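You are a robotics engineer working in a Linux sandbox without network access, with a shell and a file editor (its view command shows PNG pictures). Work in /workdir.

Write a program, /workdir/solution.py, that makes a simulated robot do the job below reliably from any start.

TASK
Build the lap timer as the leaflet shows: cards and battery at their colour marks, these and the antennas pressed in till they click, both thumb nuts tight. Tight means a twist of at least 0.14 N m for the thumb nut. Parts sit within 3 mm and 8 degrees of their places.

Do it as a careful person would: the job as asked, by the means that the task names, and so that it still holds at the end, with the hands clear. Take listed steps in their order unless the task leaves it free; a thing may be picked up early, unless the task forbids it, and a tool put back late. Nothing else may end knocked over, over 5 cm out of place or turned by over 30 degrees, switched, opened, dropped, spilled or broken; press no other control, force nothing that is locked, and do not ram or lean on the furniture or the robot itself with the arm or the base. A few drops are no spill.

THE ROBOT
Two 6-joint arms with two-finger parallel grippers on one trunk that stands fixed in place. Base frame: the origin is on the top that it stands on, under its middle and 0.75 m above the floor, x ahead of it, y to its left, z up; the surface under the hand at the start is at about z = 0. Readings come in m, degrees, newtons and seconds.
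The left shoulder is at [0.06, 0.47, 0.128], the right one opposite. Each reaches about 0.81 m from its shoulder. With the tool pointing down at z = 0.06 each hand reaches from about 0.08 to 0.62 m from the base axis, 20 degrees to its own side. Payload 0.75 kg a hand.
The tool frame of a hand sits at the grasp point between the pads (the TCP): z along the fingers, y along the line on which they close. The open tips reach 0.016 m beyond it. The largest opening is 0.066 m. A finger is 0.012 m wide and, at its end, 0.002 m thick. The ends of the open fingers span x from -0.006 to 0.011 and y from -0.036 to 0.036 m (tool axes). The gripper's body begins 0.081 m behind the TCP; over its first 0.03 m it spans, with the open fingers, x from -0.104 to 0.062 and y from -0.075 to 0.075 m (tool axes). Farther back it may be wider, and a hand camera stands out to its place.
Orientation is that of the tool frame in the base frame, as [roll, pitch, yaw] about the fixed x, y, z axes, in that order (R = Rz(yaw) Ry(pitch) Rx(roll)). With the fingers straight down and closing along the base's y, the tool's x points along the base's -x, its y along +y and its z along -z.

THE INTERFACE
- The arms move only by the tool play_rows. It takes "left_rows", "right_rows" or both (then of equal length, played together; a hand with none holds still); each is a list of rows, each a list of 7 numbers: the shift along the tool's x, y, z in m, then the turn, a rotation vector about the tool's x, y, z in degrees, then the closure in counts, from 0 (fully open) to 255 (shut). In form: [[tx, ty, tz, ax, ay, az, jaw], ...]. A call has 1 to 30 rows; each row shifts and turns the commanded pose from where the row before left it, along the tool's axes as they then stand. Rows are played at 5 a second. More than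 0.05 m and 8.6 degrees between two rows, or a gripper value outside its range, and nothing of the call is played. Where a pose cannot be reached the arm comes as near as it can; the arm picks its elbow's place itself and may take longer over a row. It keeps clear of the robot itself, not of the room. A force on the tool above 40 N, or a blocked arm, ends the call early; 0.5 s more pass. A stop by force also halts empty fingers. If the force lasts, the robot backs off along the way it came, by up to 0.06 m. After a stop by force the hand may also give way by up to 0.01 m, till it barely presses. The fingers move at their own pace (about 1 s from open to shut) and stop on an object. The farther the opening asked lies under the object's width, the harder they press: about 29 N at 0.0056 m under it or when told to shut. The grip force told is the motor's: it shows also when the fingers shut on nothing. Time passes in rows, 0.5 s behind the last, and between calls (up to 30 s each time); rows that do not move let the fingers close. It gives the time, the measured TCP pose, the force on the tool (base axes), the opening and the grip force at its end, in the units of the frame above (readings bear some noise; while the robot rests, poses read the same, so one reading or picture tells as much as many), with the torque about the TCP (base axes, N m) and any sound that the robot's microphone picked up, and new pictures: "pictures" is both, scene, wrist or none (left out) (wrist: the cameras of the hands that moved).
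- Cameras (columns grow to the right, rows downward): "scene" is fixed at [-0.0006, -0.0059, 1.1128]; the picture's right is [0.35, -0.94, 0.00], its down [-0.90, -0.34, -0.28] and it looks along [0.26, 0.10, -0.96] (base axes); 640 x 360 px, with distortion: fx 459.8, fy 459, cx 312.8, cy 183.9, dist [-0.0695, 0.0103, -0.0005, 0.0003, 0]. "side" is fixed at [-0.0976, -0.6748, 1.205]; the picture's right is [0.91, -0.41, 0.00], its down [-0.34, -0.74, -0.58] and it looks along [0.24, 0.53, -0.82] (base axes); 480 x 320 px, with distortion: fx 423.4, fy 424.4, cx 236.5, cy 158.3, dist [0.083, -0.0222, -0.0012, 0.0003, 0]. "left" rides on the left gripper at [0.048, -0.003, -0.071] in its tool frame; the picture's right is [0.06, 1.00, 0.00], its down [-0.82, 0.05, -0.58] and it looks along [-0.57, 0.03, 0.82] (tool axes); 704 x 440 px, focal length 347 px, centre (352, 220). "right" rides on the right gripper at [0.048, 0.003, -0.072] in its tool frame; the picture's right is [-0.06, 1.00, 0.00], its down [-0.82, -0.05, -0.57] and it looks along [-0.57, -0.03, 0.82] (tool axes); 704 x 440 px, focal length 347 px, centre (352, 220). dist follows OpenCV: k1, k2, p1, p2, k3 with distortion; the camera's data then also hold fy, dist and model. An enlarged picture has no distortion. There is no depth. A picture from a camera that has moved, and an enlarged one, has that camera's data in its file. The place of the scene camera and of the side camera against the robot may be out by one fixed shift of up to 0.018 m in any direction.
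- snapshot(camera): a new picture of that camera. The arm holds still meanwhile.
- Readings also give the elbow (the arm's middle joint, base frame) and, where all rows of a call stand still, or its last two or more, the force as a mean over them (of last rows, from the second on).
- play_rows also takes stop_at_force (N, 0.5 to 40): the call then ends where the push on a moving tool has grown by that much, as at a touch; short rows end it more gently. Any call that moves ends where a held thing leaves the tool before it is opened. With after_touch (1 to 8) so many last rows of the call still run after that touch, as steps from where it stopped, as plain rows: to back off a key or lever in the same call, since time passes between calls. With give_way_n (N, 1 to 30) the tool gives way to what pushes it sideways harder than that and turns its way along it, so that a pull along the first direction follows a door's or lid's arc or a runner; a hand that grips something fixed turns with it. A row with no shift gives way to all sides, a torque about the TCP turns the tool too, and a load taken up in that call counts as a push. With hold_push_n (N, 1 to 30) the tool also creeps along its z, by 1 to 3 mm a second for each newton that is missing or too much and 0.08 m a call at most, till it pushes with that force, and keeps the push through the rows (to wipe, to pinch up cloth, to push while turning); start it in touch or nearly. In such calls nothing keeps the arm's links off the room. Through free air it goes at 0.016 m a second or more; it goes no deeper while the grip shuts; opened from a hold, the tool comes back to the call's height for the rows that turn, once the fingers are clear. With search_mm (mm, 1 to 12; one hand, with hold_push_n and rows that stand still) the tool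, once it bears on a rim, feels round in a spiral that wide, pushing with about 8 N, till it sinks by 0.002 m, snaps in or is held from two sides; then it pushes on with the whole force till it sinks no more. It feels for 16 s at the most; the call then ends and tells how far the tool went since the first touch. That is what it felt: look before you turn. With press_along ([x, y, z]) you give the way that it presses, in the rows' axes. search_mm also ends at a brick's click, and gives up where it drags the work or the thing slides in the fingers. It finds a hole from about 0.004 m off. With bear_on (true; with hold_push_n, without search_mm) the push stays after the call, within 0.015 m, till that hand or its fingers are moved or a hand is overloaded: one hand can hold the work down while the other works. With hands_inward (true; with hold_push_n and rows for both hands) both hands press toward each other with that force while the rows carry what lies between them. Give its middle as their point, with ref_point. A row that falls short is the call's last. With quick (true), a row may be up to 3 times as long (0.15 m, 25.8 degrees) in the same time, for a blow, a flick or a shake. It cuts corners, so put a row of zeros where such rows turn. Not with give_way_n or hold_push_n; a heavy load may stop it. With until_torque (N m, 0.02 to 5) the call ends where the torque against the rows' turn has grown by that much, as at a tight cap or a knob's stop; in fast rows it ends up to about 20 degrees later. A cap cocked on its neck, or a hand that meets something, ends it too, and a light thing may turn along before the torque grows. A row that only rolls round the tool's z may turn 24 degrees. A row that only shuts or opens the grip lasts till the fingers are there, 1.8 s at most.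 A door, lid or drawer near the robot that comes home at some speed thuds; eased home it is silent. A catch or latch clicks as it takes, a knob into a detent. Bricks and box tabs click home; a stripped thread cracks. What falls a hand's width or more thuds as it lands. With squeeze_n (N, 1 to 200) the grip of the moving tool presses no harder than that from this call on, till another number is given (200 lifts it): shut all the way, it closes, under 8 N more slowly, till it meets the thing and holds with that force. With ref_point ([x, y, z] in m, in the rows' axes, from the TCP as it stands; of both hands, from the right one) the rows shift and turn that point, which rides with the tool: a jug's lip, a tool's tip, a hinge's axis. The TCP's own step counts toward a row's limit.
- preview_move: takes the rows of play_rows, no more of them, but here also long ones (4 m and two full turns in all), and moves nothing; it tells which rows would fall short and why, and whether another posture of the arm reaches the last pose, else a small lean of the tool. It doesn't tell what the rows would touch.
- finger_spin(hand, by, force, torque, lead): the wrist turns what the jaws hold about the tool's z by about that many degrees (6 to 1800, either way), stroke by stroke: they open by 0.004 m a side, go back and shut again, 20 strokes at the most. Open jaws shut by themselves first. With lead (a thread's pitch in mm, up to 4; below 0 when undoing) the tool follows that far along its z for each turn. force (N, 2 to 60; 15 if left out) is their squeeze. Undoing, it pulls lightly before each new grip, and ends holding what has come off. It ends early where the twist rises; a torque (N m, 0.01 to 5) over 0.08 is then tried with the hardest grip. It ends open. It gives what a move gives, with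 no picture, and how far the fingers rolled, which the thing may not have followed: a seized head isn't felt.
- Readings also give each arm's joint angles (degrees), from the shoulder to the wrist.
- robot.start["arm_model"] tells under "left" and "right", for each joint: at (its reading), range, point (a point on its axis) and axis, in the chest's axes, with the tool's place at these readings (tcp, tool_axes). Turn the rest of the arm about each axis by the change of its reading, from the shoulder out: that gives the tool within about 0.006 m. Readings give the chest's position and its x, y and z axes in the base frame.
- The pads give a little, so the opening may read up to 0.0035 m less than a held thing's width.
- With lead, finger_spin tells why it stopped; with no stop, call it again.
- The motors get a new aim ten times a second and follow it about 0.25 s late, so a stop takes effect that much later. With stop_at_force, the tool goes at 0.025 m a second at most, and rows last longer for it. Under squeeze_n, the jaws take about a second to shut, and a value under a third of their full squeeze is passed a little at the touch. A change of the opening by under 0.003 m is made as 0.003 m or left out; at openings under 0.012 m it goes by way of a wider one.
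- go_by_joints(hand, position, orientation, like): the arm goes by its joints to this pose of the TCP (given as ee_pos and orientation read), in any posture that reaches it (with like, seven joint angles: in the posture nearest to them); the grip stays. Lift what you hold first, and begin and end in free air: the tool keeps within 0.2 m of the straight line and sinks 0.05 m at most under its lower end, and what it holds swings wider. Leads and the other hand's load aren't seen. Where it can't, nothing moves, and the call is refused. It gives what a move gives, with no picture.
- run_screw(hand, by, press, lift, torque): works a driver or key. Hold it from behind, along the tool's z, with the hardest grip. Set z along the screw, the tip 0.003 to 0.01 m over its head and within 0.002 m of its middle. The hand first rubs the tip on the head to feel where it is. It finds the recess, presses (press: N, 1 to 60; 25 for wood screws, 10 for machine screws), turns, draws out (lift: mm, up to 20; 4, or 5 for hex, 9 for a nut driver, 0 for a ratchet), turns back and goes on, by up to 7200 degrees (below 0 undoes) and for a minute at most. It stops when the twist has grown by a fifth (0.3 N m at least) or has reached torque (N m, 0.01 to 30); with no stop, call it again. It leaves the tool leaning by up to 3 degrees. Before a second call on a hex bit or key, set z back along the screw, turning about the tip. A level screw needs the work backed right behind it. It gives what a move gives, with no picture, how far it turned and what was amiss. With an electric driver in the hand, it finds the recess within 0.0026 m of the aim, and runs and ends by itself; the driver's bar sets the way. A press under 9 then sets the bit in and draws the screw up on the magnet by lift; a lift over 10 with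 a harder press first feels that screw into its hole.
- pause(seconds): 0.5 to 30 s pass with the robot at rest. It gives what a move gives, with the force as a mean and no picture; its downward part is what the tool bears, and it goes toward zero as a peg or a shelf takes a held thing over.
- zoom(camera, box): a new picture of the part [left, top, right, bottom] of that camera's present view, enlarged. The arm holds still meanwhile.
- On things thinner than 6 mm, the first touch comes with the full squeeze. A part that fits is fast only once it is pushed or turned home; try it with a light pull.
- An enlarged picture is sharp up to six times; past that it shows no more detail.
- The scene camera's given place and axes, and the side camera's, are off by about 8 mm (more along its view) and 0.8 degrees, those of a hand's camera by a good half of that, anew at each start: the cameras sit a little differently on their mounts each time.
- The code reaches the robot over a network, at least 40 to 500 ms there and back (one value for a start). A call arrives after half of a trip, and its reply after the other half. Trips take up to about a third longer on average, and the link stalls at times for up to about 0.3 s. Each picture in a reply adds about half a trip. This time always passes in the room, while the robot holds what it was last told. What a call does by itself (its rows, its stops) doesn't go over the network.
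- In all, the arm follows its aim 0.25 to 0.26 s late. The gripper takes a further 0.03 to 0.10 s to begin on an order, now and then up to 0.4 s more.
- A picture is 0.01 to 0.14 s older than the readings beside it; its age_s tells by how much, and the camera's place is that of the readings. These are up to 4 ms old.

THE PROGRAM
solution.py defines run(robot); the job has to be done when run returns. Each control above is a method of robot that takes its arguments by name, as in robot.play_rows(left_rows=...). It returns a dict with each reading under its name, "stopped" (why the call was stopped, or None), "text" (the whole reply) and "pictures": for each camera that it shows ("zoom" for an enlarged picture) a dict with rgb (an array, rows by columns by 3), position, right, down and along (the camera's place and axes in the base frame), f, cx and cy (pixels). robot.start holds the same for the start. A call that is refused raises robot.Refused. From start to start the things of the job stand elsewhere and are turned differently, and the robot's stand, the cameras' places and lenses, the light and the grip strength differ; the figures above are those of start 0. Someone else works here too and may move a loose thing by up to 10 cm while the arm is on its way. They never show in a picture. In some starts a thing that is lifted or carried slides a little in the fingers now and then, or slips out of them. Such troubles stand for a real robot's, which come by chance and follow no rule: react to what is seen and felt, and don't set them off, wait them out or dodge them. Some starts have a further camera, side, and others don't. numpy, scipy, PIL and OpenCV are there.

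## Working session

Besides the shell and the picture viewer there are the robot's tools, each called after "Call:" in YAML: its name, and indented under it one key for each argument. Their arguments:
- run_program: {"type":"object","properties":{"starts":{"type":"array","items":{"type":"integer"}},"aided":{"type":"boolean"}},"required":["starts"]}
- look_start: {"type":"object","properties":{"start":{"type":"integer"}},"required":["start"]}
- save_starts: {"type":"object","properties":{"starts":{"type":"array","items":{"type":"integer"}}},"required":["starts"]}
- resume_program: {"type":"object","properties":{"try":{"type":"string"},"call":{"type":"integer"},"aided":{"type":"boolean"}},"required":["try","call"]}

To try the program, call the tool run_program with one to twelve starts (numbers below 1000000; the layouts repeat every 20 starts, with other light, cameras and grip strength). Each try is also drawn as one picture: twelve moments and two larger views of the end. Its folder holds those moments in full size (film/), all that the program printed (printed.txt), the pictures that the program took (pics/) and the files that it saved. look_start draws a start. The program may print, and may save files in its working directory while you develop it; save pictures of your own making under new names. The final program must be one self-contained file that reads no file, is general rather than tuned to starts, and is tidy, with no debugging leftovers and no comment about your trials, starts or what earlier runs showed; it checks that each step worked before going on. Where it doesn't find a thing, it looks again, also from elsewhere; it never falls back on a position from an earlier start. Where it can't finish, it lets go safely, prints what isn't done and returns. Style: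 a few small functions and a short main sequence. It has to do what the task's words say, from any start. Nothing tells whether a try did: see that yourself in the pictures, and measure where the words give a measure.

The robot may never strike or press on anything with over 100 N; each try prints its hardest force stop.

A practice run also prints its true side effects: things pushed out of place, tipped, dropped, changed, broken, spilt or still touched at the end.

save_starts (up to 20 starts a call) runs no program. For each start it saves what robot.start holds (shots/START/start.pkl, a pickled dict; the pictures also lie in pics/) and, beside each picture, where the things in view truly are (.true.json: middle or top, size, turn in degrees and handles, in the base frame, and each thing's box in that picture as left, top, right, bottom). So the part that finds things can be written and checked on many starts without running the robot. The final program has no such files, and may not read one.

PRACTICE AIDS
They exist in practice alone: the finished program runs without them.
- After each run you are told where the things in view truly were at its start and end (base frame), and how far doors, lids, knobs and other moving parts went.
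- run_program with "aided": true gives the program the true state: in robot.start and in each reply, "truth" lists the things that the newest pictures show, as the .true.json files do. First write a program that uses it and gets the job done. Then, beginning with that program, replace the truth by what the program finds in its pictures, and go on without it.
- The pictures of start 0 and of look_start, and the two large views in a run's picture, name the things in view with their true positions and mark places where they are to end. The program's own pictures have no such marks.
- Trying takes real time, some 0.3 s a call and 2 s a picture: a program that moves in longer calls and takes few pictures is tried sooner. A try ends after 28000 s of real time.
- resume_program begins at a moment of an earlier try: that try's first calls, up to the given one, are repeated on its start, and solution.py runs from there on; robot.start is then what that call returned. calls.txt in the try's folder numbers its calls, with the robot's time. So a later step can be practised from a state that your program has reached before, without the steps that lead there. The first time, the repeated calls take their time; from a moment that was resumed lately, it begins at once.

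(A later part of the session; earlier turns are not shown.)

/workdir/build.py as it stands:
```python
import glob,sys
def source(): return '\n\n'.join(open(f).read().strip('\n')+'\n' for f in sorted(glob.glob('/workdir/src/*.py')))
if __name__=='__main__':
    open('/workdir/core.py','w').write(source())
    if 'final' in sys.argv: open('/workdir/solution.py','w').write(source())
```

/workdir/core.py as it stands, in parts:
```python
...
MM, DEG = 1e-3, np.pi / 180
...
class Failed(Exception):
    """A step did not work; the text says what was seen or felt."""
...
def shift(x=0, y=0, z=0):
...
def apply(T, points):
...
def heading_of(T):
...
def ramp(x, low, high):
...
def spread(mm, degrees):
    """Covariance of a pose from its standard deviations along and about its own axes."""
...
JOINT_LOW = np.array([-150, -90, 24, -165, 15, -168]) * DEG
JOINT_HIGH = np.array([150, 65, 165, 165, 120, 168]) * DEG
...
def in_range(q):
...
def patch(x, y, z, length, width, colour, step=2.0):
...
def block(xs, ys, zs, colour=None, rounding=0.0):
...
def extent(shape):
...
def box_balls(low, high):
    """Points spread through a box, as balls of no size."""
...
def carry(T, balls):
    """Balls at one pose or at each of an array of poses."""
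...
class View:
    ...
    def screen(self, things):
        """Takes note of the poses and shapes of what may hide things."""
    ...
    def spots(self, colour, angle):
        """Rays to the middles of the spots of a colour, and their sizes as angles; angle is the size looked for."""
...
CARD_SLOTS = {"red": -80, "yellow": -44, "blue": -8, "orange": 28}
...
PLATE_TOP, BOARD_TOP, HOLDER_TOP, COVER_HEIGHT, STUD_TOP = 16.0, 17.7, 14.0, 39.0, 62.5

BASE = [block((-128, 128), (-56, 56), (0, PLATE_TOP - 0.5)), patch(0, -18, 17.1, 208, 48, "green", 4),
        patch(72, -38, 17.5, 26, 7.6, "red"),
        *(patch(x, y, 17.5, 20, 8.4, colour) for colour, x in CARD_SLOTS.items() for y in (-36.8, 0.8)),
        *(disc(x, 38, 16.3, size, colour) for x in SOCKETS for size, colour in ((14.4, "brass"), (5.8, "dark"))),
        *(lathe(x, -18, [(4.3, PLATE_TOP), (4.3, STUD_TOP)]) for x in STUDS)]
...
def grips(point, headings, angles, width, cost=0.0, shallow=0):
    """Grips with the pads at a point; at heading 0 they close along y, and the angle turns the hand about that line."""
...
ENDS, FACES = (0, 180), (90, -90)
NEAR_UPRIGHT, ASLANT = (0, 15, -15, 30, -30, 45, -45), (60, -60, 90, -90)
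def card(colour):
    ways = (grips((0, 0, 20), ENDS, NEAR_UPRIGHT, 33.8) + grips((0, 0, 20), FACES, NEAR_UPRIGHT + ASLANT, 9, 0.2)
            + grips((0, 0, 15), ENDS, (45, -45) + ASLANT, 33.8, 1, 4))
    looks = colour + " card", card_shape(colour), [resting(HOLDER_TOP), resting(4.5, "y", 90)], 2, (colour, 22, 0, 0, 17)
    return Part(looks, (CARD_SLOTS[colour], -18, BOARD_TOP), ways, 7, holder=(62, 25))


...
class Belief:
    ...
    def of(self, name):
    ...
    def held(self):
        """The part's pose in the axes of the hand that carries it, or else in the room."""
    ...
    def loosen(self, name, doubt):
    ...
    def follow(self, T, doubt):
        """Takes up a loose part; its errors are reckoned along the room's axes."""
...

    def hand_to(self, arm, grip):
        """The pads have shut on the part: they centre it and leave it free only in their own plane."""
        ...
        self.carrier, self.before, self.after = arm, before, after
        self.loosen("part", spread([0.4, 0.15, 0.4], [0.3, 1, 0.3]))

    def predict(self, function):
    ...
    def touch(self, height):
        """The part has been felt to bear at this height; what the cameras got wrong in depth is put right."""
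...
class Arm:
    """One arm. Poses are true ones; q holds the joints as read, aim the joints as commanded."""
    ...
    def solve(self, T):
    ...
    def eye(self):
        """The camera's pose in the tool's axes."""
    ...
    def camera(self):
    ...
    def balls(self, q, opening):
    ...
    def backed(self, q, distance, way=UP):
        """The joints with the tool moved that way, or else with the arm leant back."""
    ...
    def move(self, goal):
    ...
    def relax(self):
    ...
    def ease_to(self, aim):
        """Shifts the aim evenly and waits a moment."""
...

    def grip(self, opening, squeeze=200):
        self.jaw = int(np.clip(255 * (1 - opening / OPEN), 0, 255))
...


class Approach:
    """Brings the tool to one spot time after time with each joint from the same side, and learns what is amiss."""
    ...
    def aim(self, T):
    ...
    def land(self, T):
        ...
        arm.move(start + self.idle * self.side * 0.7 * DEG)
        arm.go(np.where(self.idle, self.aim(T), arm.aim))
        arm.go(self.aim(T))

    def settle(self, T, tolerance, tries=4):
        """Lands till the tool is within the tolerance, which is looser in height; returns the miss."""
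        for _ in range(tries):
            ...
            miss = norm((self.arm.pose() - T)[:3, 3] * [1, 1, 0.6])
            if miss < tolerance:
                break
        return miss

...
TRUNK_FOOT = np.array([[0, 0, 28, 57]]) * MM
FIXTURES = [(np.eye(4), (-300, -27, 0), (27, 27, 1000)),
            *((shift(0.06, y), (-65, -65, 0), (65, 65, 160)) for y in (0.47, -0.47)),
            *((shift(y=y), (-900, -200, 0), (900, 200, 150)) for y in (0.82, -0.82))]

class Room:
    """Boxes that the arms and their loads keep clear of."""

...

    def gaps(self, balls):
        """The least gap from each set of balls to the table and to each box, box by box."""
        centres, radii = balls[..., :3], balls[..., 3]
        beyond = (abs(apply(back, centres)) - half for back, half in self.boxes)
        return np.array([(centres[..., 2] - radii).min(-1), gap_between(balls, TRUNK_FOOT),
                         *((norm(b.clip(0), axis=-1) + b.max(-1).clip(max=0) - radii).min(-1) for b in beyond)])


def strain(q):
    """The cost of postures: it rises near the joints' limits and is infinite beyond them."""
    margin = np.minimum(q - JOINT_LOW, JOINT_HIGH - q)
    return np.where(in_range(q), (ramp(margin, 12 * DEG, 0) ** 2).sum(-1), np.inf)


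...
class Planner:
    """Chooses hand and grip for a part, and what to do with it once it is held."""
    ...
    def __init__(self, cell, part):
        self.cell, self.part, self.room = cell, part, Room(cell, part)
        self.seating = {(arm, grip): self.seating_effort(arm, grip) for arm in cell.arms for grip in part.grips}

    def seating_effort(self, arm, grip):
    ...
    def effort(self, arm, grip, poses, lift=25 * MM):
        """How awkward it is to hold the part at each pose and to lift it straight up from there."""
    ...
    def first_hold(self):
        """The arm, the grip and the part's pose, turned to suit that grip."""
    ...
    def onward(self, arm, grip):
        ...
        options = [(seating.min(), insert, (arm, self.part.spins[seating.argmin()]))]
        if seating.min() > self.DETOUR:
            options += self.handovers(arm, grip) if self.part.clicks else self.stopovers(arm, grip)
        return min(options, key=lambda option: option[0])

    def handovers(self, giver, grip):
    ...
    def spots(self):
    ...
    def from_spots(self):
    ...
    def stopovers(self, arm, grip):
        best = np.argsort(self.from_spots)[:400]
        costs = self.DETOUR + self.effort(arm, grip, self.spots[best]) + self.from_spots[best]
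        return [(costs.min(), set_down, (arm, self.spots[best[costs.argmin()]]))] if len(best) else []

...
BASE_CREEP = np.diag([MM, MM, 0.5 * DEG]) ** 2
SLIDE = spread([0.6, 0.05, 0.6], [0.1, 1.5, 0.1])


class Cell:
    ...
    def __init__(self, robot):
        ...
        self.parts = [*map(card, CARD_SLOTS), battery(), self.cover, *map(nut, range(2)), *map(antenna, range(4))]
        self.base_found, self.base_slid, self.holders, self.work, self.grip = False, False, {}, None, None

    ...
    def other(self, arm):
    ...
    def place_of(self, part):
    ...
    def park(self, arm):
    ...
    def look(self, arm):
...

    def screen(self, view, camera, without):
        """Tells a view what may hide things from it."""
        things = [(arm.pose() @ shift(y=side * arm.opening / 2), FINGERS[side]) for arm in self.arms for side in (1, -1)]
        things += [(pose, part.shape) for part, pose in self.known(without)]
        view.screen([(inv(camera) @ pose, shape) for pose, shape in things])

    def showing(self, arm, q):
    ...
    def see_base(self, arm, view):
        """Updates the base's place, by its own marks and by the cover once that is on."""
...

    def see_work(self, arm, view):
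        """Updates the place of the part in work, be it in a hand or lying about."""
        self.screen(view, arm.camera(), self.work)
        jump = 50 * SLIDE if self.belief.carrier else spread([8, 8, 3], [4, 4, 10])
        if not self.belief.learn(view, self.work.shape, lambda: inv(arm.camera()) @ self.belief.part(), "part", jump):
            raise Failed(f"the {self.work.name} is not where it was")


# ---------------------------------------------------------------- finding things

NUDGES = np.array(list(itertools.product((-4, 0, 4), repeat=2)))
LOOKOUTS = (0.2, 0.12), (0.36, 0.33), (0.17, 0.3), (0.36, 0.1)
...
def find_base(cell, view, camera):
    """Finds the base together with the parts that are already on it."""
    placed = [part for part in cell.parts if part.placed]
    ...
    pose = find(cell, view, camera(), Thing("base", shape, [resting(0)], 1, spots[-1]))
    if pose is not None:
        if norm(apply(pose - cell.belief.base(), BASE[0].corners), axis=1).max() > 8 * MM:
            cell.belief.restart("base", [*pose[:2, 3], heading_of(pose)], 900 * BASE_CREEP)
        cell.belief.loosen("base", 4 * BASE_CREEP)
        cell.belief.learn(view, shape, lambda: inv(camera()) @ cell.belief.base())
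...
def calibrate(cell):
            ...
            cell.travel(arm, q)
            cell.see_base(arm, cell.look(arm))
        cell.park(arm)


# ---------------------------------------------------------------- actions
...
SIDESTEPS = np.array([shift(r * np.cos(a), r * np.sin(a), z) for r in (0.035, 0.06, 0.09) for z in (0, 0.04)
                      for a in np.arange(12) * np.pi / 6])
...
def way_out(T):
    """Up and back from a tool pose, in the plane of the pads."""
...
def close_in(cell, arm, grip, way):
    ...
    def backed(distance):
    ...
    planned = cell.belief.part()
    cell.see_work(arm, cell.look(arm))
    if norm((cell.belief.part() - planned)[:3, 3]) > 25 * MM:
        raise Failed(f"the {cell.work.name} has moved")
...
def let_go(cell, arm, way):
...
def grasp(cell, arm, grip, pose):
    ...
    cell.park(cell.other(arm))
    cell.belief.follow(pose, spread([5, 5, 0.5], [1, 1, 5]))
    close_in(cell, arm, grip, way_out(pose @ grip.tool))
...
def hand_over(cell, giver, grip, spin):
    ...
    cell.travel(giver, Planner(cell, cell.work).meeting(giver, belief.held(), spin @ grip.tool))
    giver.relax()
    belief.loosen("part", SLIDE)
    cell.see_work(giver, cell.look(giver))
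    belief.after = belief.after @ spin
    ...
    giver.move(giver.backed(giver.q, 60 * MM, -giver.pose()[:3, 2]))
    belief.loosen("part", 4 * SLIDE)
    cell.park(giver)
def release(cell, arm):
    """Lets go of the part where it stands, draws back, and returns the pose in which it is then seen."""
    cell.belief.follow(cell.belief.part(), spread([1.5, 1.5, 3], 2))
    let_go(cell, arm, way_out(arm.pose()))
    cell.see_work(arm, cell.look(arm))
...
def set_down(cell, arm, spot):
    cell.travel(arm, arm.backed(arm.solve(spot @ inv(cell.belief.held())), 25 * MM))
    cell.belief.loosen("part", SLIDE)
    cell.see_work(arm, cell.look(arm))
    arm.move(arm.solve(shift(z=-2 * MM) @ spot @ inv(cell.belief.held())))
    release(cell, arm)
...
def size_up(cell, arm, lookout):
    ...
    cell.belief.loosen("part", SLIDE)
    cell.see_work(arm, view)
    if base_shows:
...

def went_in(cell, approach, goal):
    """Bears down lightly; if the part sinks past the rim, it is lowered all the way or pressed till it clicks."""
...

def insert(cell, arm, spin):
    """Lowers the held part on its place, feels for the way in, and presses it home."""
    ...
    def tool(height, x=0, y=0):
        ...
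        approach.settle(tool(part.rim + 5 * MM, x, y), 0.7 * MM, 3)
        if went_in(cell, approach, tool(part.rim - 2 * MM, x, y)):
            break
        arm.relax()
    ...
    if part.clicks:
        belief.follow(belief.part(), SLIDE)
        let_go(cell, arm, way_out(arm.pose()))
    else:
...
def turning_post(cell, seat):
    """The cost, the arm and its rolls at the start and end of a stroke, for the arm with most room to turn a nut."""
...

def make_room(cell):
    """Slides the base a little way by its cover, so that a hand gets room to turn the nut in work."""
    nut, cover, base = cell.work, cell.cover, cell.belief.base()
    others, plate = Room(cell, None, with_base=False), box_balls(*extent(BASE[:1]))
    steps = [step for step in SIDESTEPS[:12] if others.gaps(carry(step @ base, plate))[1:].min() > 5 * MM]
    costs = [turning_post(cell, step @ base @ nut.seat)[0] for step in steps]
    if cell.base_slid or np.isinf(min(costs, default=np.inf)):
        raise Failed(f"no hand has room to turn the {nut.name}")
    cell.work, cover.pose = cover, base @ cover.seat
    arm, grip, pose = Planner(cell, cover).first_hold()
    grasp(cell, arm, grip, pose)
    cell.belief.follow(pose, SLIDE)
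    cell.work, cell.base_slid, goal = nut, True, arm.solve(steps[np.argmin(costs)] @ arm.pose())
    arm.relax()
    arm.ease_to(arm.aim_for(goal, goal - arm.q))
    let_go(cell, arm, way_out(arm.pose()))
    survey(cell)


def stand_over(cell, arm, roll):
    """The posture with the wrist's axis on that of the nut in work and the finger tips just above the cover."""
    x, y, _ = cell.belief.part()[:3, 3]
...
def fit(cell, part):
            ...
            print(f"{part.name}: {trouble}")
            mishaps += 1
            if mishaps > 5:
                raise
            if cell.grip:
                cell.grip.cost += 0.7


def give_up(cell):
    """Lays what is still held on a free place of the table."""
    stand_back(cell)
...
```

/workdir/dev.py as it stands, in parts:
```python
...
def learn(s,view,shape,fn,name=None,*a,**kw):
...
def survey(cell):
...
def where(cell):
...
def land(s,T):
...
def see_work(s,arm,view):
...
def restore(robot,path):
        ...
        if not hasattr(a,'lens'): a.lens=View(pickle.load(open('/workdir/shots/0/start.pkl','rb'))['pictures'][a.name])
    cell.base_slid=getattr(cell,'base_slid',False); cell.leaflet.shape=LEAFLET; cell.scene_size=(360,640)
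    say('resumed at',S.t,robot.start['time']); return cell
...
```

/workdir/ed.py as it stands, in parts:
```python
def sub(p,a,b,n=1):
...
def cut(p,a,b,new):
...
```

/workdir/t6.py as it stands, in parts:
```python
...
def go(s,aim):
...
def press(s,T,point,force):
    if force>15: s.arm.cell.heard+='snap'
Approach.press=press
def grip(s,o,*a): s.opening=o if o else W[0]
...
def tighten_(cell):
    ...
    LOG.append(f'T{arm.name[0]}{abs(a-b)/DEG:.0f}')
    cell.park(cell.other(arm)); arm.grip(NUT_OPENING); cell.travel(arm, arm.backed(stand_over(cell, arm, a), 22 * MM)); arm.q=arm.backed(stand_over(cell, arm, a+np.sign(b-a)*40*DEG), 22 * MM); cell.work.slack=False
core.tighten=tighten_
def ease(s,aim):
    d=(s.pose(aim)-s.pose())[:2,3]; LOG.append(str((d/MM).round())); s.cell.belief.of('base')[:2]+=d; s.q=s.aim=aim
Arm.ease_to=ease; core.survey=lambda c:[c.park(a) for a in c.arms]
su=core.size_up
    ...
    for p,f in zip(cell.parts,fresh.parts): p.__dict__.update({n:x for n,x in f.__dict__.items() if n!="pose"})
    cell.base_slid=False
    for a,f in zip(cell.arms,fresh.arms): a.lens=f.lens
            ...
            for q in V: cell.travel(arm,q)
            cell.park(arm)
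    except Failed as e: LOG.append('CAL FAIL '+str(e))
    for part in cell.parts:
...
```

View /workdir/v/a.png

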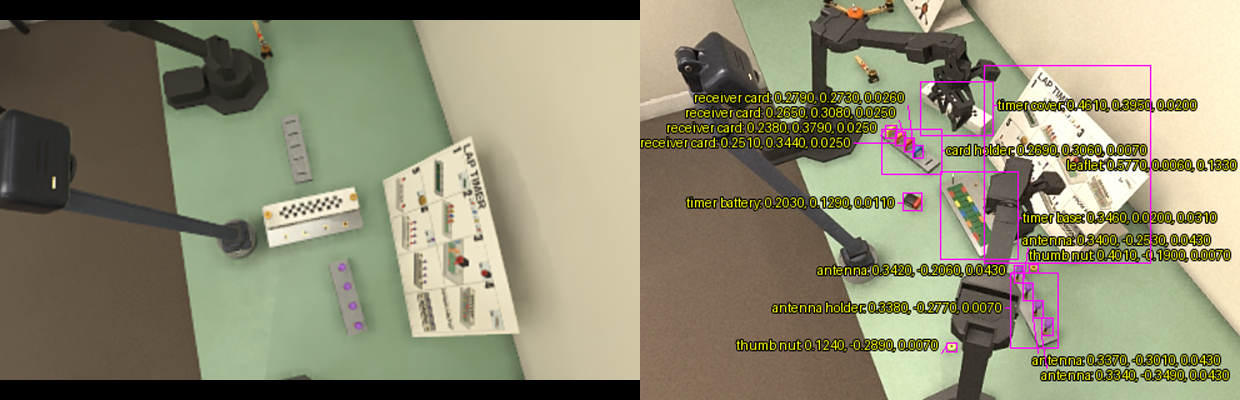

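```bash
cd /workdir && cat ed.py && python3 - <<'E'
from ed import *
# arm bases, reach
sub('6','''FIXTURES = [(np.eye(4), (-300, -27, 0), (27, 27, 1000)),
            *((shift(0.06, y), (-65, -65, 0), (65, 65, 160)) for y in (0.47, -0.47)),
''','''ARM_FEET = np.array([(60, y, radius, top) for y in (470, -470) for radius, top in ((108, 85), (70, 160))]) * MM
FIXTURES = [(np.eye(4), (-300, -27, 0), (27, 27, 1000)),
''')
sub('6','''        """The least gap from each set of balls to the table and to each box, box by box."""
        centres, radii = balls[..., :3], balls[..., 3]
        beyond = (abs(apply(back, centres)) - half for back, half in self.boxes)
''','''        """The least gap from each set of balls to the table and to each body, body by body."""
        centres, radii = balls[..., :3], balls[..., 3]
        beyond = itertools.chain((abs(apply(back, centres)) - half for back, half in self.boxes),
                                 (np.stack([norm(centres[..., :2] - foot[:2], axis=-1), centres[..., 2]], -1) - foot[2:]
                                  for foot in ARM_FEET))
''')
sub('6','''"""Boxes that the arms''','''"""Bodies that the arms''')
sub('6','''    """The cost of postures: it rises near the joints' limits and is infinite beyond them."""
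    margin = np.minimum(q - JOINT_LOW, JOINT_HIGH - q)
    return np.where(in_range(q), (ramp(margin, 12 * DEG, 0) ** 2).sum(-1), np.inf)
''','''    """The cost of postures: it rises at full stretch and near the joints' limits, and is infinite beyond them."""
    margin, stretch = np.minimum(q - JOINT_LOW, JOINT_HIGH - q), ramp(q[..., 2], 62 * DEG, JOINT_LOW[2])
    return np.where(in_range(q), (ramp(margin, 12 * DEG, 0) ** 2).sum(-1) + 10 * stretch**2, np.inf)
''')
sub('6','''        if seating.min() > self.DETOUR:
            options += self.handovers(arm, grip) if self.part.clicks else self.stopovers(arm, grip)
''','''        if seating.min() > self.DETOUR and self.part.clicks:
            options += self.handovers(arm, grip)
        if min(option[0] for option in options) > self.stopover_cost:
            options += self.stopovers(arm, grip)
''')
sub('6','''        self.cell, self.part, self.room = cell, part, Room(cell, part)
''','''        self.cell, self.part, self.room = cell, part, Room(cell, part)
        self.stopover_cost = self.DETOUR * (3 if part.clicks else 1)
''')
sub('6','''costs = self.DETOUR + self.effort(arm, grip, self.spots[best]) + self.from_spots[best]''','''costs = self.stopover_cost + self.effort(arm, grip, self.spots[best]) - grip.cost + self.from_spots[best]''')
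# card grips
sub('4','''    ways = (grips((0, 0, 20), ENDS, NEAR_UPRIGHT, 33.8) + grips((0, 0, 20), FACES, NEAR_UPRIGHT + ASLANT, 9, 0.2)
            + grips((0, 0, 15), ENDS, (45, -45) + ASLANT, 33.8, 1, 4))
''','''    by_view_of_face = ((0, -15, -30, -45), 0), ((30,), 0.2), ((15, 45), 0.6)
    ways = [grip for angles, cost in by_view_of_face for grip in grips((0, 0, 20), ENDS, angles, 33.8, cost)]
    ways += grips((0, 0, 20), FACES, NEAR_UPRIGHT + ASLANT, 9, 0.6)
    ways += grips((0, 0, 15), ENDS, (45, -45) + ASLANT, 33.8, 1, 4)
''')
sub('4','''BASE = [block((-128, 128), (-56, 56), (0, PLATE_TOP - 0.5)), patch(0, -18, 17.1, 208, 48, "green", 4),
        patch(72, -38, 17.5, 26, 7.6, "red"),
        *(patch(x, y, 17.5, 20, 8.4, colour) for colour, x in CARD_SLOTS.items() for y in (-36.8, 0.8)),
''','''MARKS = [patch(72, -38, 17.5, 26, 7.6, "red"),
         *(patch(x, y, 17.5, 20, 8.4, colour) for colour, x in CARD_SLOTS.items() for y in (-36.8, 0.8))]

BASE = [block((-128, 128), (-56, 56), (0, PLATE_TOP - 0.5)), patch(0, -18, 17.1, 208, 48, "green", 4), *MARKS,
''')
# belief
sub('5','''        self.loosen("part", spread([0.4, 0.15, 0.4], [0.3, 1, 0.3]))
''','''        self.loosen("part", spread([0.4, 0.15, 0.4], [0.3, 0.6, 0.3]))

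    def sliding(self):
        """Covariance of a held part's slide between the pads, which is mostly downward."""
        down = np.r_[self.carrier.pose()[2, :3], 0, 0, 0] * self.PAD_PLAY * MM
        return spread([0.35, 0.05, 0.35], [0.1, 1, 0.1]) + np.outer(down, down)
''')
sub('5','''        arm.go(np.where(self.idle, self.aim(T), arm.aim))
''','''        arm.go(self.aim(T) + self.away)
''')
sub('5','''            if miss < tolerance:
''','''            if miss < tolerance or miss > 10 * MM:
''')
sub('5','''"""Lands till the tool is within the tolerance, which is looser in height; returns the miss."""''','''"""Lands till the tool is blocked or within the tolerance, which is looser in height; returns the miss."""''')
# cell
sub('7','''SLIDE = spread([0.6, 0.05, 0.6], [0.1, 1.5, 0.1])
''','''NEARER = np.diag([0.2, 0.2, 0.2, 1])
''')
sub('7','''self.base_found, self.base_slid, self.holders, self.work, self.grip = False, False, {}, None, None''','''self.base_found, self.base_home, self.holders, self.work, self.grip = False, None, {}, None, None''')
sub('7','''    def screen(self, view, camera, without):
        """Tells a view what may hide things from it."""
''','''    def screen(self, view, camera, without, marks=()):
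        """Tells a view what may hide things from it, and before which marks of the base no border can be told."""
''')
sub('7','''        view.screen([(inv(camera) @ pose, shape) for pose, shape in things])
''','''        masks = [block(*(np.transpose(extent([mark])) / MM + [-1, 1])) for mark in marks]
        view.screen([(inv(camera) @ pose, shape) for pose, shape in things]
                    + [(NEARER @ inv(camera) @ self.belief.base(), masks)])
''')
cut('7','''    def see_work(self''',None,'''    def see_work(self, arm, view):
        """Updates the place of the part in work, be it in a hand or lying about."""
        belief, part, jump = self.belief, self.work, spread([8, 8, 3], [4, 4, 10])
        if belief.carrier:
            belief.loosen("part", belief.sliding())
            jump = 25 * belief.sliding() + spread(0, [0, 9, 0])
        self.screen(view, arm.camera(), part, [mark for mark in MARKS if mark.colour == part.colour])
        play = spread(0, 1.7 * MM / norm(part.high - part.low) / DEG)
        if not belief.learn(view, part.shape, lambda: inv(arm.camera()) @ belief.part(), "part", jump, play):
            raise Failed(f"the {part.name} is not where it was")
''')
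# finding
sub('8','''    if pose is not None:
        if norm(''','''    if pose is not None:
        if cell.cover.placed and np.cos(heading_of(pose) - heading_of(cell.belief.base())) < 0:
            pose = pose @ cell.cover.seat @ cell.cover.spins[1] @ inv(cell.cover.seat)
        if norm(''')
sub('8','''    """Finds the base together with the parts that are already on it."""''','''    """Finds the base together with the parts on it; the cover looks alike both ways, so then its heading is kept."""''')
sub('8','''        cell.park(arm)
''' if False else '''            cell.see_base(arm, cell.look(arm))
        cell.park(arm)
''','''            cell.see_base(arm, cell.look(arm))
        cell.park(arm)
    cell.base_home = cell.belief.base()
''')
# actions
sub('9','''spread([5, 5, 0.5], [1, 1, 5])''','''spread([5, 5, 0.5], [0.7, 0.7, 5])''')
sub('9','''    giver.relax()
    belief.loosen("part", SLIDE)
''','''    giver.relax()
''')
sub('9','''belief.loosen("part", 4 * SLIDE)''','''belief.loosen("part", spread([1.2, 0.1, 1.2], [0.2, 3, 0.2]))''')
sub('9','''    cell.belief.loosen("part", SLIDE)
    cell.see_work(arm, cell.look(arm))
    arm.move(arm.solve(shift(z=-2''','''    cell.see_work(arm, cell.look(arm))
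    arm.move(arm.solve(shift(z=-2''')
sub('9','''    cell.belief.loosen("part", SLIDE)
    cell.see_work(arm, view)''','''    cell.see_work(arm, view)''')
cut('9','def went_in(','def insert(','''def pressed_home(cell, approach, goal):
    """Presses ever harder till the part clicks; if it stays on the rim under a firm push, the press ends there."""
    part, foot, heights, cell.heard = cell.work, cell.belief.held()[:3, 3], [], ""
    for force in range(8, 37, 4):
        approach.press(goal, foot, force)
        heights.append(cell.belief.part()[2, 3] - part.seat[2, 3])
        if "snap" in cell.heard:
            return True
        if heights[-1] < -6 * MM:
            raise Failed(f"the {part.name} sinks beside its place")
        if force >= 20 and heights[-1] > max(part.rim - 2.5 * MM, heights[0] - 1.5 * MM):
            cell.belief.touch(part.seat[2, 3] + part.rim)
            break
    return False


def lowered_on(cell, approach, goal):
    """Bears down lightly; if the part sinks past the tips of the studs, it is lowered all the way."""
    arm, part = approach.arm, cell.work
    approach.press(goal, cell.belief.held()[:3, 3], 4)
    if cell.belief.part()[2, 3] > part.seat[2, 3] + part.rim - 1.8 * MM:
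        cell.belief.touch(part.seat[2, 3] + part.rim)
        return False
    arm.move(arm.solve(shift(z=-part.rim) @ arm.pose()))
    return True


''')
sub('9','''        if went_in(cell, approach, tool(part.rim - 2 * MM, x, y)):
''','''        approach.land(tool(part.rim - 2 * MM, x, y))
        if (pressed_home if part.clicks else lowered_on)(cell, approach, tool(part.rim - 2 * MM, x, y)):
''')
sub('9','''    cell.park(cell.other(arm))
    approach = Approach(arm, arm.backed(arm.solve(tool''','''    cell.park(cell.other(arm))
    cell.heard = ""
    approach = Approach(arm, arm.backed(arm.solve(tool''')
sub('9','''    part, foot, heights, cell.heard = cell.work, cell.belief.held()[:3, 3], [], ""
''','''    part, foot, heights = cell.work, cell.belief.held()[:3, 3], []
''')
sub('9','''        belief.follow(belief.part(), SLIDE)
''','''        belief.drop()
''')
cut('9','def make_room(','def stand_over(','''def make_room(cell):
    """Slides the base by its cover to a little way from its first place, so that a hand gets room to turn the nut."""
    nut, cover, base = cell.work, cell.cover, cell.belief.base()
    others, plate = Room(cell, None, with_base=False), box_balls(*extent(BASE[:1]))
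    steps = SIDESTEPS[:12] @ shift(*(cell.base_home - base)[:3, 3])
    steps = [step for step in steps if others.gaps(carry(step @ base, plate))[1:].min() > 5 * MM]
    costs = [turning_post(cell, step @ base @ nut.seat)[0] for step in steps]
    if np.isfinite(min(costs, default=np.inf)):
        cell.work, cover.pose = cover, base @ cover.seat
        arm, grip, pose = Planner(cell, cover).first_hold()
        grasp(cell, arm, grip, pose)
        cell.belief.drop()
        cell.work = nut
        arm.drag(steps[np.argmin(costs)] @ arm.pose())
        let_go(cell, arm, way_out(arm.pose()))
        survey(cell)
    if not turning_post(cell, cell.place_of(nut))[1]:
        raise Failed(f"no hand has room to turn the {nut.name}")


''')
sub('5','''    def grip(self, opening''','''    def drag(self, T):
        """Pulls harder and harder till a load that holds back has followed to a pose."""
        self.relax()
        for _ in range(7):
            self.ease_to(self.aim + 0.6 * (self.solve(T) - self.q))
            if norm((self.pose() - T)[:3, 3]) < 3 * MM:
                break

    def grip(self, opening''')
sub('5','''    def hand_to(self''','''    def drop(self):
        """The part is no longer carried."""
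        self.follow(self.part(), spread([1.5, 1.5, 3], 2))

    def hand_to(self''')
sub('9','''    cell.belief.follow(cell.belief.part(), spread([1.5, 1.5, 3], 2))
''','''    cell.belief.drop()
''')
sub('A','''        belief.follow(belief.part(), SLIDE)
''','''        belief.drop()
''')
sub('A','''            mishaps += 1
            if mishaps > 5:
                raise
            if cell.grip:
                cell.grip.cost += 0.7
''','''            if cell.grip:
                cell.grip.cost += mishaps
            mishaps += 1
            if mishaps > 7:
                raise
''')
sub('/workdir/dev.py',"cell.base_slid=getattr(cell,'base_slid',False)","cell.base_home=getattr(cell,'base_home',cell.belief.base())")
sub('/workdir/t6.py',"cell.base_slid=False","cell.base_home=cell.belief.base()")
sub('/workdir/t6.py',"""def ease(s,aim):
    d=(s.pose(aim)-s.pose())[:2,3]; LOG.append(str((d/MM).round())); s.cell.belief.of('base')[:2]+=d; s.q=s.aim=aim
Arm.ease_to=ease""","""def drag(s,T):
    d=(T-s.pose())[:2,3]; LOG.append(str((d/MM).round())); s.cell.belief.of('base')[:2]+=d; s.q=s.aim=s.solve(T)
Arm.drag=drag""")
sub('/workdir/t6.py',"""    if force>15: s.arm.cell.heard+='snap'
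""","""    if force>15: s.arm.cell.heard+='snap'; LOG.append(f'q{s.arm.q[2]/DEG:.0f}')
""")
E
grep -n "SLIDE" src/*.py; python3 build.py && (OMP_NUM_THREADS=1 python3 t6.py 0 1 2 3 4 5 6 7 8 9 > v/t6a.txt 2>&1 & OMP_NUM_THREADS=1 python3 t6.py 10 11 12 13 14 15 16 17 18 19 > v/t6b.txt 2>&1; wait; cat v/t6a.txt v/t6b.txt)
```

```text
def sub(p,a,b,n=1):
    import glob
    p=glob.glob(f'/workdir/src/{p}*')[0] if '/' not in p else p
    s=open(p).read(); assert s.count(a)>=1,(p,a); assert n==0 or s.count(a)==n,(p,a,s.count(a)); open(p,'w').write(s.replace(a,b))
def cut(p,a,b,new):
    import glob
    p=glob.glob(f'/workdir/src/{p}*')[0]; s=open(p).read(); i=s.index(a); j=s.index(b,i+1) if b else len(s); open(p,'w').write(s[:i]+new+s[j:])
0 52s 332 55 re:Lw34t0q89 ye:Lw34t0q80 bl:Lw34t0q70 or:Lw34t0q57 ba:Lw44t0Rw22t39cq77 co:Lw58t0P137>t0g16 th:Rw20t45>t45g-0Tl320 th:Rw20t0P142>t0g1Tr320 an:Rw18t30cP96q51 an:Rw18t30cP111q71 an:Rw18t15cq65 an:Rw18t0q64
1 41s 345 55 re:Lw34t0q60 ye:Lw34t15cq65 bl:Lw34t30q73 or:Lw34t30q61 ba:Lw44t0Rw22t39cq100 co:Lw58t30cP138>t30g12 th:Rw20t15P137>t15g-0Tl320 th:Rw20t0P93>t0g1Tr320 an:Rw18t15cq64 an:Rw18t0q61 an:Rw18t0q77 an:Rw18t0q89
2 38s 331 55 re:Lw34t0q79 ye:Lw34t0q69 bl:Lw34t0q56 or:Lw34t15cq61 ba:Lw44t0Rw22t39q83 co:Lw58t15P125>t15g16 th:Rw20t0>t0g1Tl320 th:Rw20t0>t0g1Tr320 an:Rw18t15cq65 an:Rw18t0q57 an:Rw18t0q61 an:Rw18t0q61
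3 39s 320 55 re:Lw34t0q101 ye:Lw34t0q96 bl:Lw34t0q89 or:Lw34t0q81 ba:Lw44t0Rw22t39q63 co:Lw58t0P131>t0g16 th:Rw20t15>t15g-0Tl195 th:Rw20t0>t0g1Tr320 an:Rw18t15cq51 an:Rw18t15cq56 an:Rw18t15cq59 an:Rw18t15cq58
4 57s 359 55 re:Rw34t45cq109 ye:Lw9t45q63 bl:Rw34t30q77 or:Lw9t30q62 ba:Lw44t0Rw22t39q107 co:Lw58t15>t15g18Rw58t0P99>t0g16 th:Rw20t0>t0g1Tr320 th:Rw20t0>t0g1Tr320 an:Rw18t0q92 an:Rw18t0q102 an:Rw18t0q110 an:Rw18t0q116
5 33s 339 55 re:Lw34t15cq61 ye:Lw34t0q58 bl:Lw34t0q65 or:Lw34t0q70 ba:Lw44t15cRw22t70q83 co:Lw58t0P144>t0g16 th:Rw20t0>t0g1Tr320 th:Rw20t0P144>t0g1Tr230 an:Rw18t0q79 an:Rw18t0q87 an:Rw18t0q93 an:Rw18t0q97
6 38s 342 55 re:Lw34t30q57 ye:Lw34t30q61 bl:Lw34t15cq56 or:Lw34t0q54 ba:Lw44t0Rw22t39q91 co:Lw58t15P129>t15g16 th:Rw20t15P148>t15g-0Tr320 th:Rw20t0>t0g1Tr320 an:Rw18t0q75 an:Rw18t0q86 an:Rw18t0q95 an:Rw18t0q102
7 29s 327 55 re:Lw34t0q75 ye:Lw34t0q69 bl:Lw34t0q61 or:Lw34t15cq64 ba:Lw44t0Rw22t39q83 co:Lw58t15P140>t15g16 th:Rw20t0P107>t0g1Tr205 th:Rw20t0>t0g1Tr320 an:Rw18t0q67 an:Rw18t0q68 an:Rw18t0q66 an:Rw18t0q61
8 38s 319 55 re:Lw34t0q76 ye:Lw9t15q55 bl:Lw34t0q78 or:Lw34t0q78 ba:Lw44t30q62 co:Lw58t0P120>t0g16 th:Rw20t0P138>t0g1Tr200 th:Rw20t15>t15g-0Tl320 an:Rw18t0q70 an:Rw18t0q58 an:Rw18t15cq65 an:Rw18t15P66q51
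9 44s 346 55 re:Lw34t15cq69 ye:Lw34t15cq55 bl:Lw34t30q65 or:Lw34t30q50 ba:Lw44t0Rw22t39cq117 co:Lw58t30cP136>t30g12 th:Rw20t0>t0g1Tr320 th:Rw20t30>t30g-0Tr320 an:Rw18t0q72 an:Rw18t0q86 an:Rw18t0q97 an:Rw18t0q107
10 34s 331 55 re:Lw34t0q51 ye:Lw34t0q52 bl:Lw34t0q51 or:Lw34t0q50 ba:Lw44t0Rw22t39q108 co:Lw58t15P135>t15g16 th:Rw20t15>t15g-0Tr320 th:Rw20t0>t0g1Tr180 an:Rw18t0q89 an:Rw18t0q100 an:Rw18t0q109 an:Rw18t0q116
11 47s 338 55 re:Lw34t30q52 ye:Lw9t15q65 bl:Lw9t15q60 or:Lw9t15q53 ba:Lw44t0Rw22t39cq60 co:Lw58t30cP11>t30g12 th:Rw20t0P141>t0g1Tr320 th:Rw20t15>t15g-0Tr320 an:Rw18t0q76 an:Rw18t0q66 an:Rw18t15cq64 an:Rw18t15cq57
12 51s 346 55 re:Rw34t45q124 ye:Lw9t30q63 bl:Rw34t30cq124 or:Lw9t30cq67 ba:Rw44t45cq127 co:Lw58t0>t0g19Rw58t0P127>t0g16 th:Rw20t0>t0g1Tr320 th:Rw20t30>t30g-0Tr320 an:Rw18t0q111 an:Rw18t0q119 an:Rw18t0q125 an:Rw18t0P62q129
13 36s 349 55 re:Lw34t0q76 ye:Lw34t0q81 bl:Lw34t0q85 or:Lw34t0q88 ba:Lw44t0Rw22t39cq74 co:Lw58t0P144>t0g16 th:Rw20t15P144>t15g-0Tl320 th:Rw20t15>t15g-0SLIDELw58t0[30. 17.]Tl195 an:Rw18t0q65 an:Rw18t0q74 an:Rw18t0q80 an:Rw18t0q83
14 44s 347 55 re:Rw34t45q107 ye:Lw34t30cq45 bl:Lw34t30cq64 or:Lw34t15cq55 ba:Lw44t0Rw22t39q103 co:Lw58t30cP89>t30g12 th:Rw20t0>t0g1Tr320 th:Rw20t0>t0g1Tr320 an:Rw18t0q134 an:Rw18t0q125 an:Rw18t0q113 an:Rw18t0q101
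15 39s 331 55 re:Lw34t15cq58 ye:Lw34t30q63 bl:Lw34t30q57 or:Lw9t30q63 ba:Lw44t0Rw22t39cq81 co:Lw58t30cP7>t30g12 th:Rw20t0>t0g1Tr320 th:Rw20t0>t0g1Tr320 an:Rw18t0q78 an:Rw18t0q73 an:Rw18t0q67 an:Rw18t0q57
16 32s 337 55 re:Lw34t30q69 ye:Lw34t15cq61 bl:Lw34t0q56 or:Lw34t0q68 ba:Lw44t0Rw22t39cq70 co:Lw58t15P130>t15g16 th:Rw20t0>t0g1Tr320 th:Rw20t0>t0g1Tl320 an:Rw18t0q84 an:Rw18t0q87 an:Rw18t0q88 an:Rw18t0q87
17 54s 330 55 re:Lw34t0q95 ye:Lw34t0q88 bl:Lw34t0q80 or:Lw34t0q70 ba:Lw44t15q73 co:Lw58t0P132>t0g16 th:Rw20t15>t15g-0Tl320 th:Rw20t15P141>t15g-0Tr320 an:Rw18t30cP103q69 an:Rw18t30cP64q71 an:Rw18t30cP67q70 an:Rw18t30cP30q67
18 39s 344 55 re:Lw34t0q68 ye:Lw34t0q55 bl:Lw34t15cq60 or:Lw34t30q69 ba:Lw44t15Rw22t70q101 co:Lw58t15P117>t15g16 th:Rw20t15P137>t15g-0Tl320 th:Rw20t0P141>t0g1Tr320 an:Rw18t15cq63 an:Rw18t0q62 an:Rw18t0q79 an:Rw18t0q91
19 64s 356 55 re:Lw9t30q68 ye:Lw9t30q72 bl:Rw34t30cq106 or:Lw9t15cq52 ba:Lw44t0Rw22t39q102 co:Lw58t15>t15g18Rw58t0P122>t0g16 th:Rw20t15>t15g-0Tr320 th:Rw20t30>t30g-0Tr320 an:Rw18t0q73 an:Rw18t0q88 an:Rw18t0q100 an:Rw18t0q110
```

```bash
cd /workdir && wc -l src/*.py && cat devrun.py build.py lg.py
```

```text
  108 src/1_geometry.py
  118 src/2_shapes.py
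  175 src/3_vision.py
  118 src/4_parts.py
  252 src/5_robot.py
  189 src/6_planning.py
  116 src/7_cell.py
  125 src/8_finding.py
  244 src/9_actions.py
   87 src/A_main.py
 1532 total
import sys; sys.path.insert(0,'/workdir')
import dev,core
def run(robot):
    dev.begin(); dev.guarded(core.run,robot)
import glob,sys
def source(): return '\n\n'.join(open(f).read().strip('\n')+'\n' for f in sorted(glob.glob('/workdir/src/*.py')))
if __name__=='__main__':
    open('/workdir/core.py','w').write(source())
    if 'final' in sys.argv: open('/workdir/solution.py','w').write(source())
"""brief view of logs: lg.py RUN [pattern]"""
import sys,glob,re
for d in sorted(glob.glob(f'/workdir/runs/{sys.argv[1]}*'),key=lambda d:int(d.split('start')[1])):
    out=[]; lands=0
    for l in open(d+'/log.txt'):
        w=l.split()
        if len(w)<2: continue
        if w[1]=='land': lands+=1
        elif 'TAKE' in l: out.append(f"\n  {w[0]} "+' '.join(w[3:w.index('at')]))
        elif w[1]=='press': out.append(f"p{w[2]}:{w[5]}" + (f"({w[3]},{w[4]})" if w[2] in('8','4') else ''))
        elif w[1]=='stroke':
            if w[-1]=='True' or w[2]!='0.08': out.append(f"s{w[2][1:]}:{w[4]}{w[-1][0]}")
            else: out.append('.')
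        elif w[1]=='!' and 'torque grew' in l: pass
        elif w[1]=='!' and w[-1]=='snap' and len(w)==4: out.append('SNAP')
        elif w[1]=='!': out.append('['+' '.join(w[3:])[:70]+']')
        elif w[1] in('FAILED','GAVE','REFUSED'): out.append(f'<{w[0]} '+' '.join(w[1:])[:80]+'>')
        elif w[1] in('released','note'): out.append(' '.join(w[1:]))
        elif 'BAD' in l: out.append(f'BAD{w[0]}{w[2]}{w[3]}')
        elif len(w)>2 and w[2] in('HAND_OVER','SET_DOWN','SURVEY','TIGHTEN','MAKE_ROOM','GIVE_UP'): out.append(w[2][:4])
        elif len(w)>2 and w[2]=='END': out.append(f'END {w[0]} {w[1]} lands {lands}')
        elif 'Error' in l: out.append(l.strip())
    print(d.split('/')[-1],' '.join(out))
```

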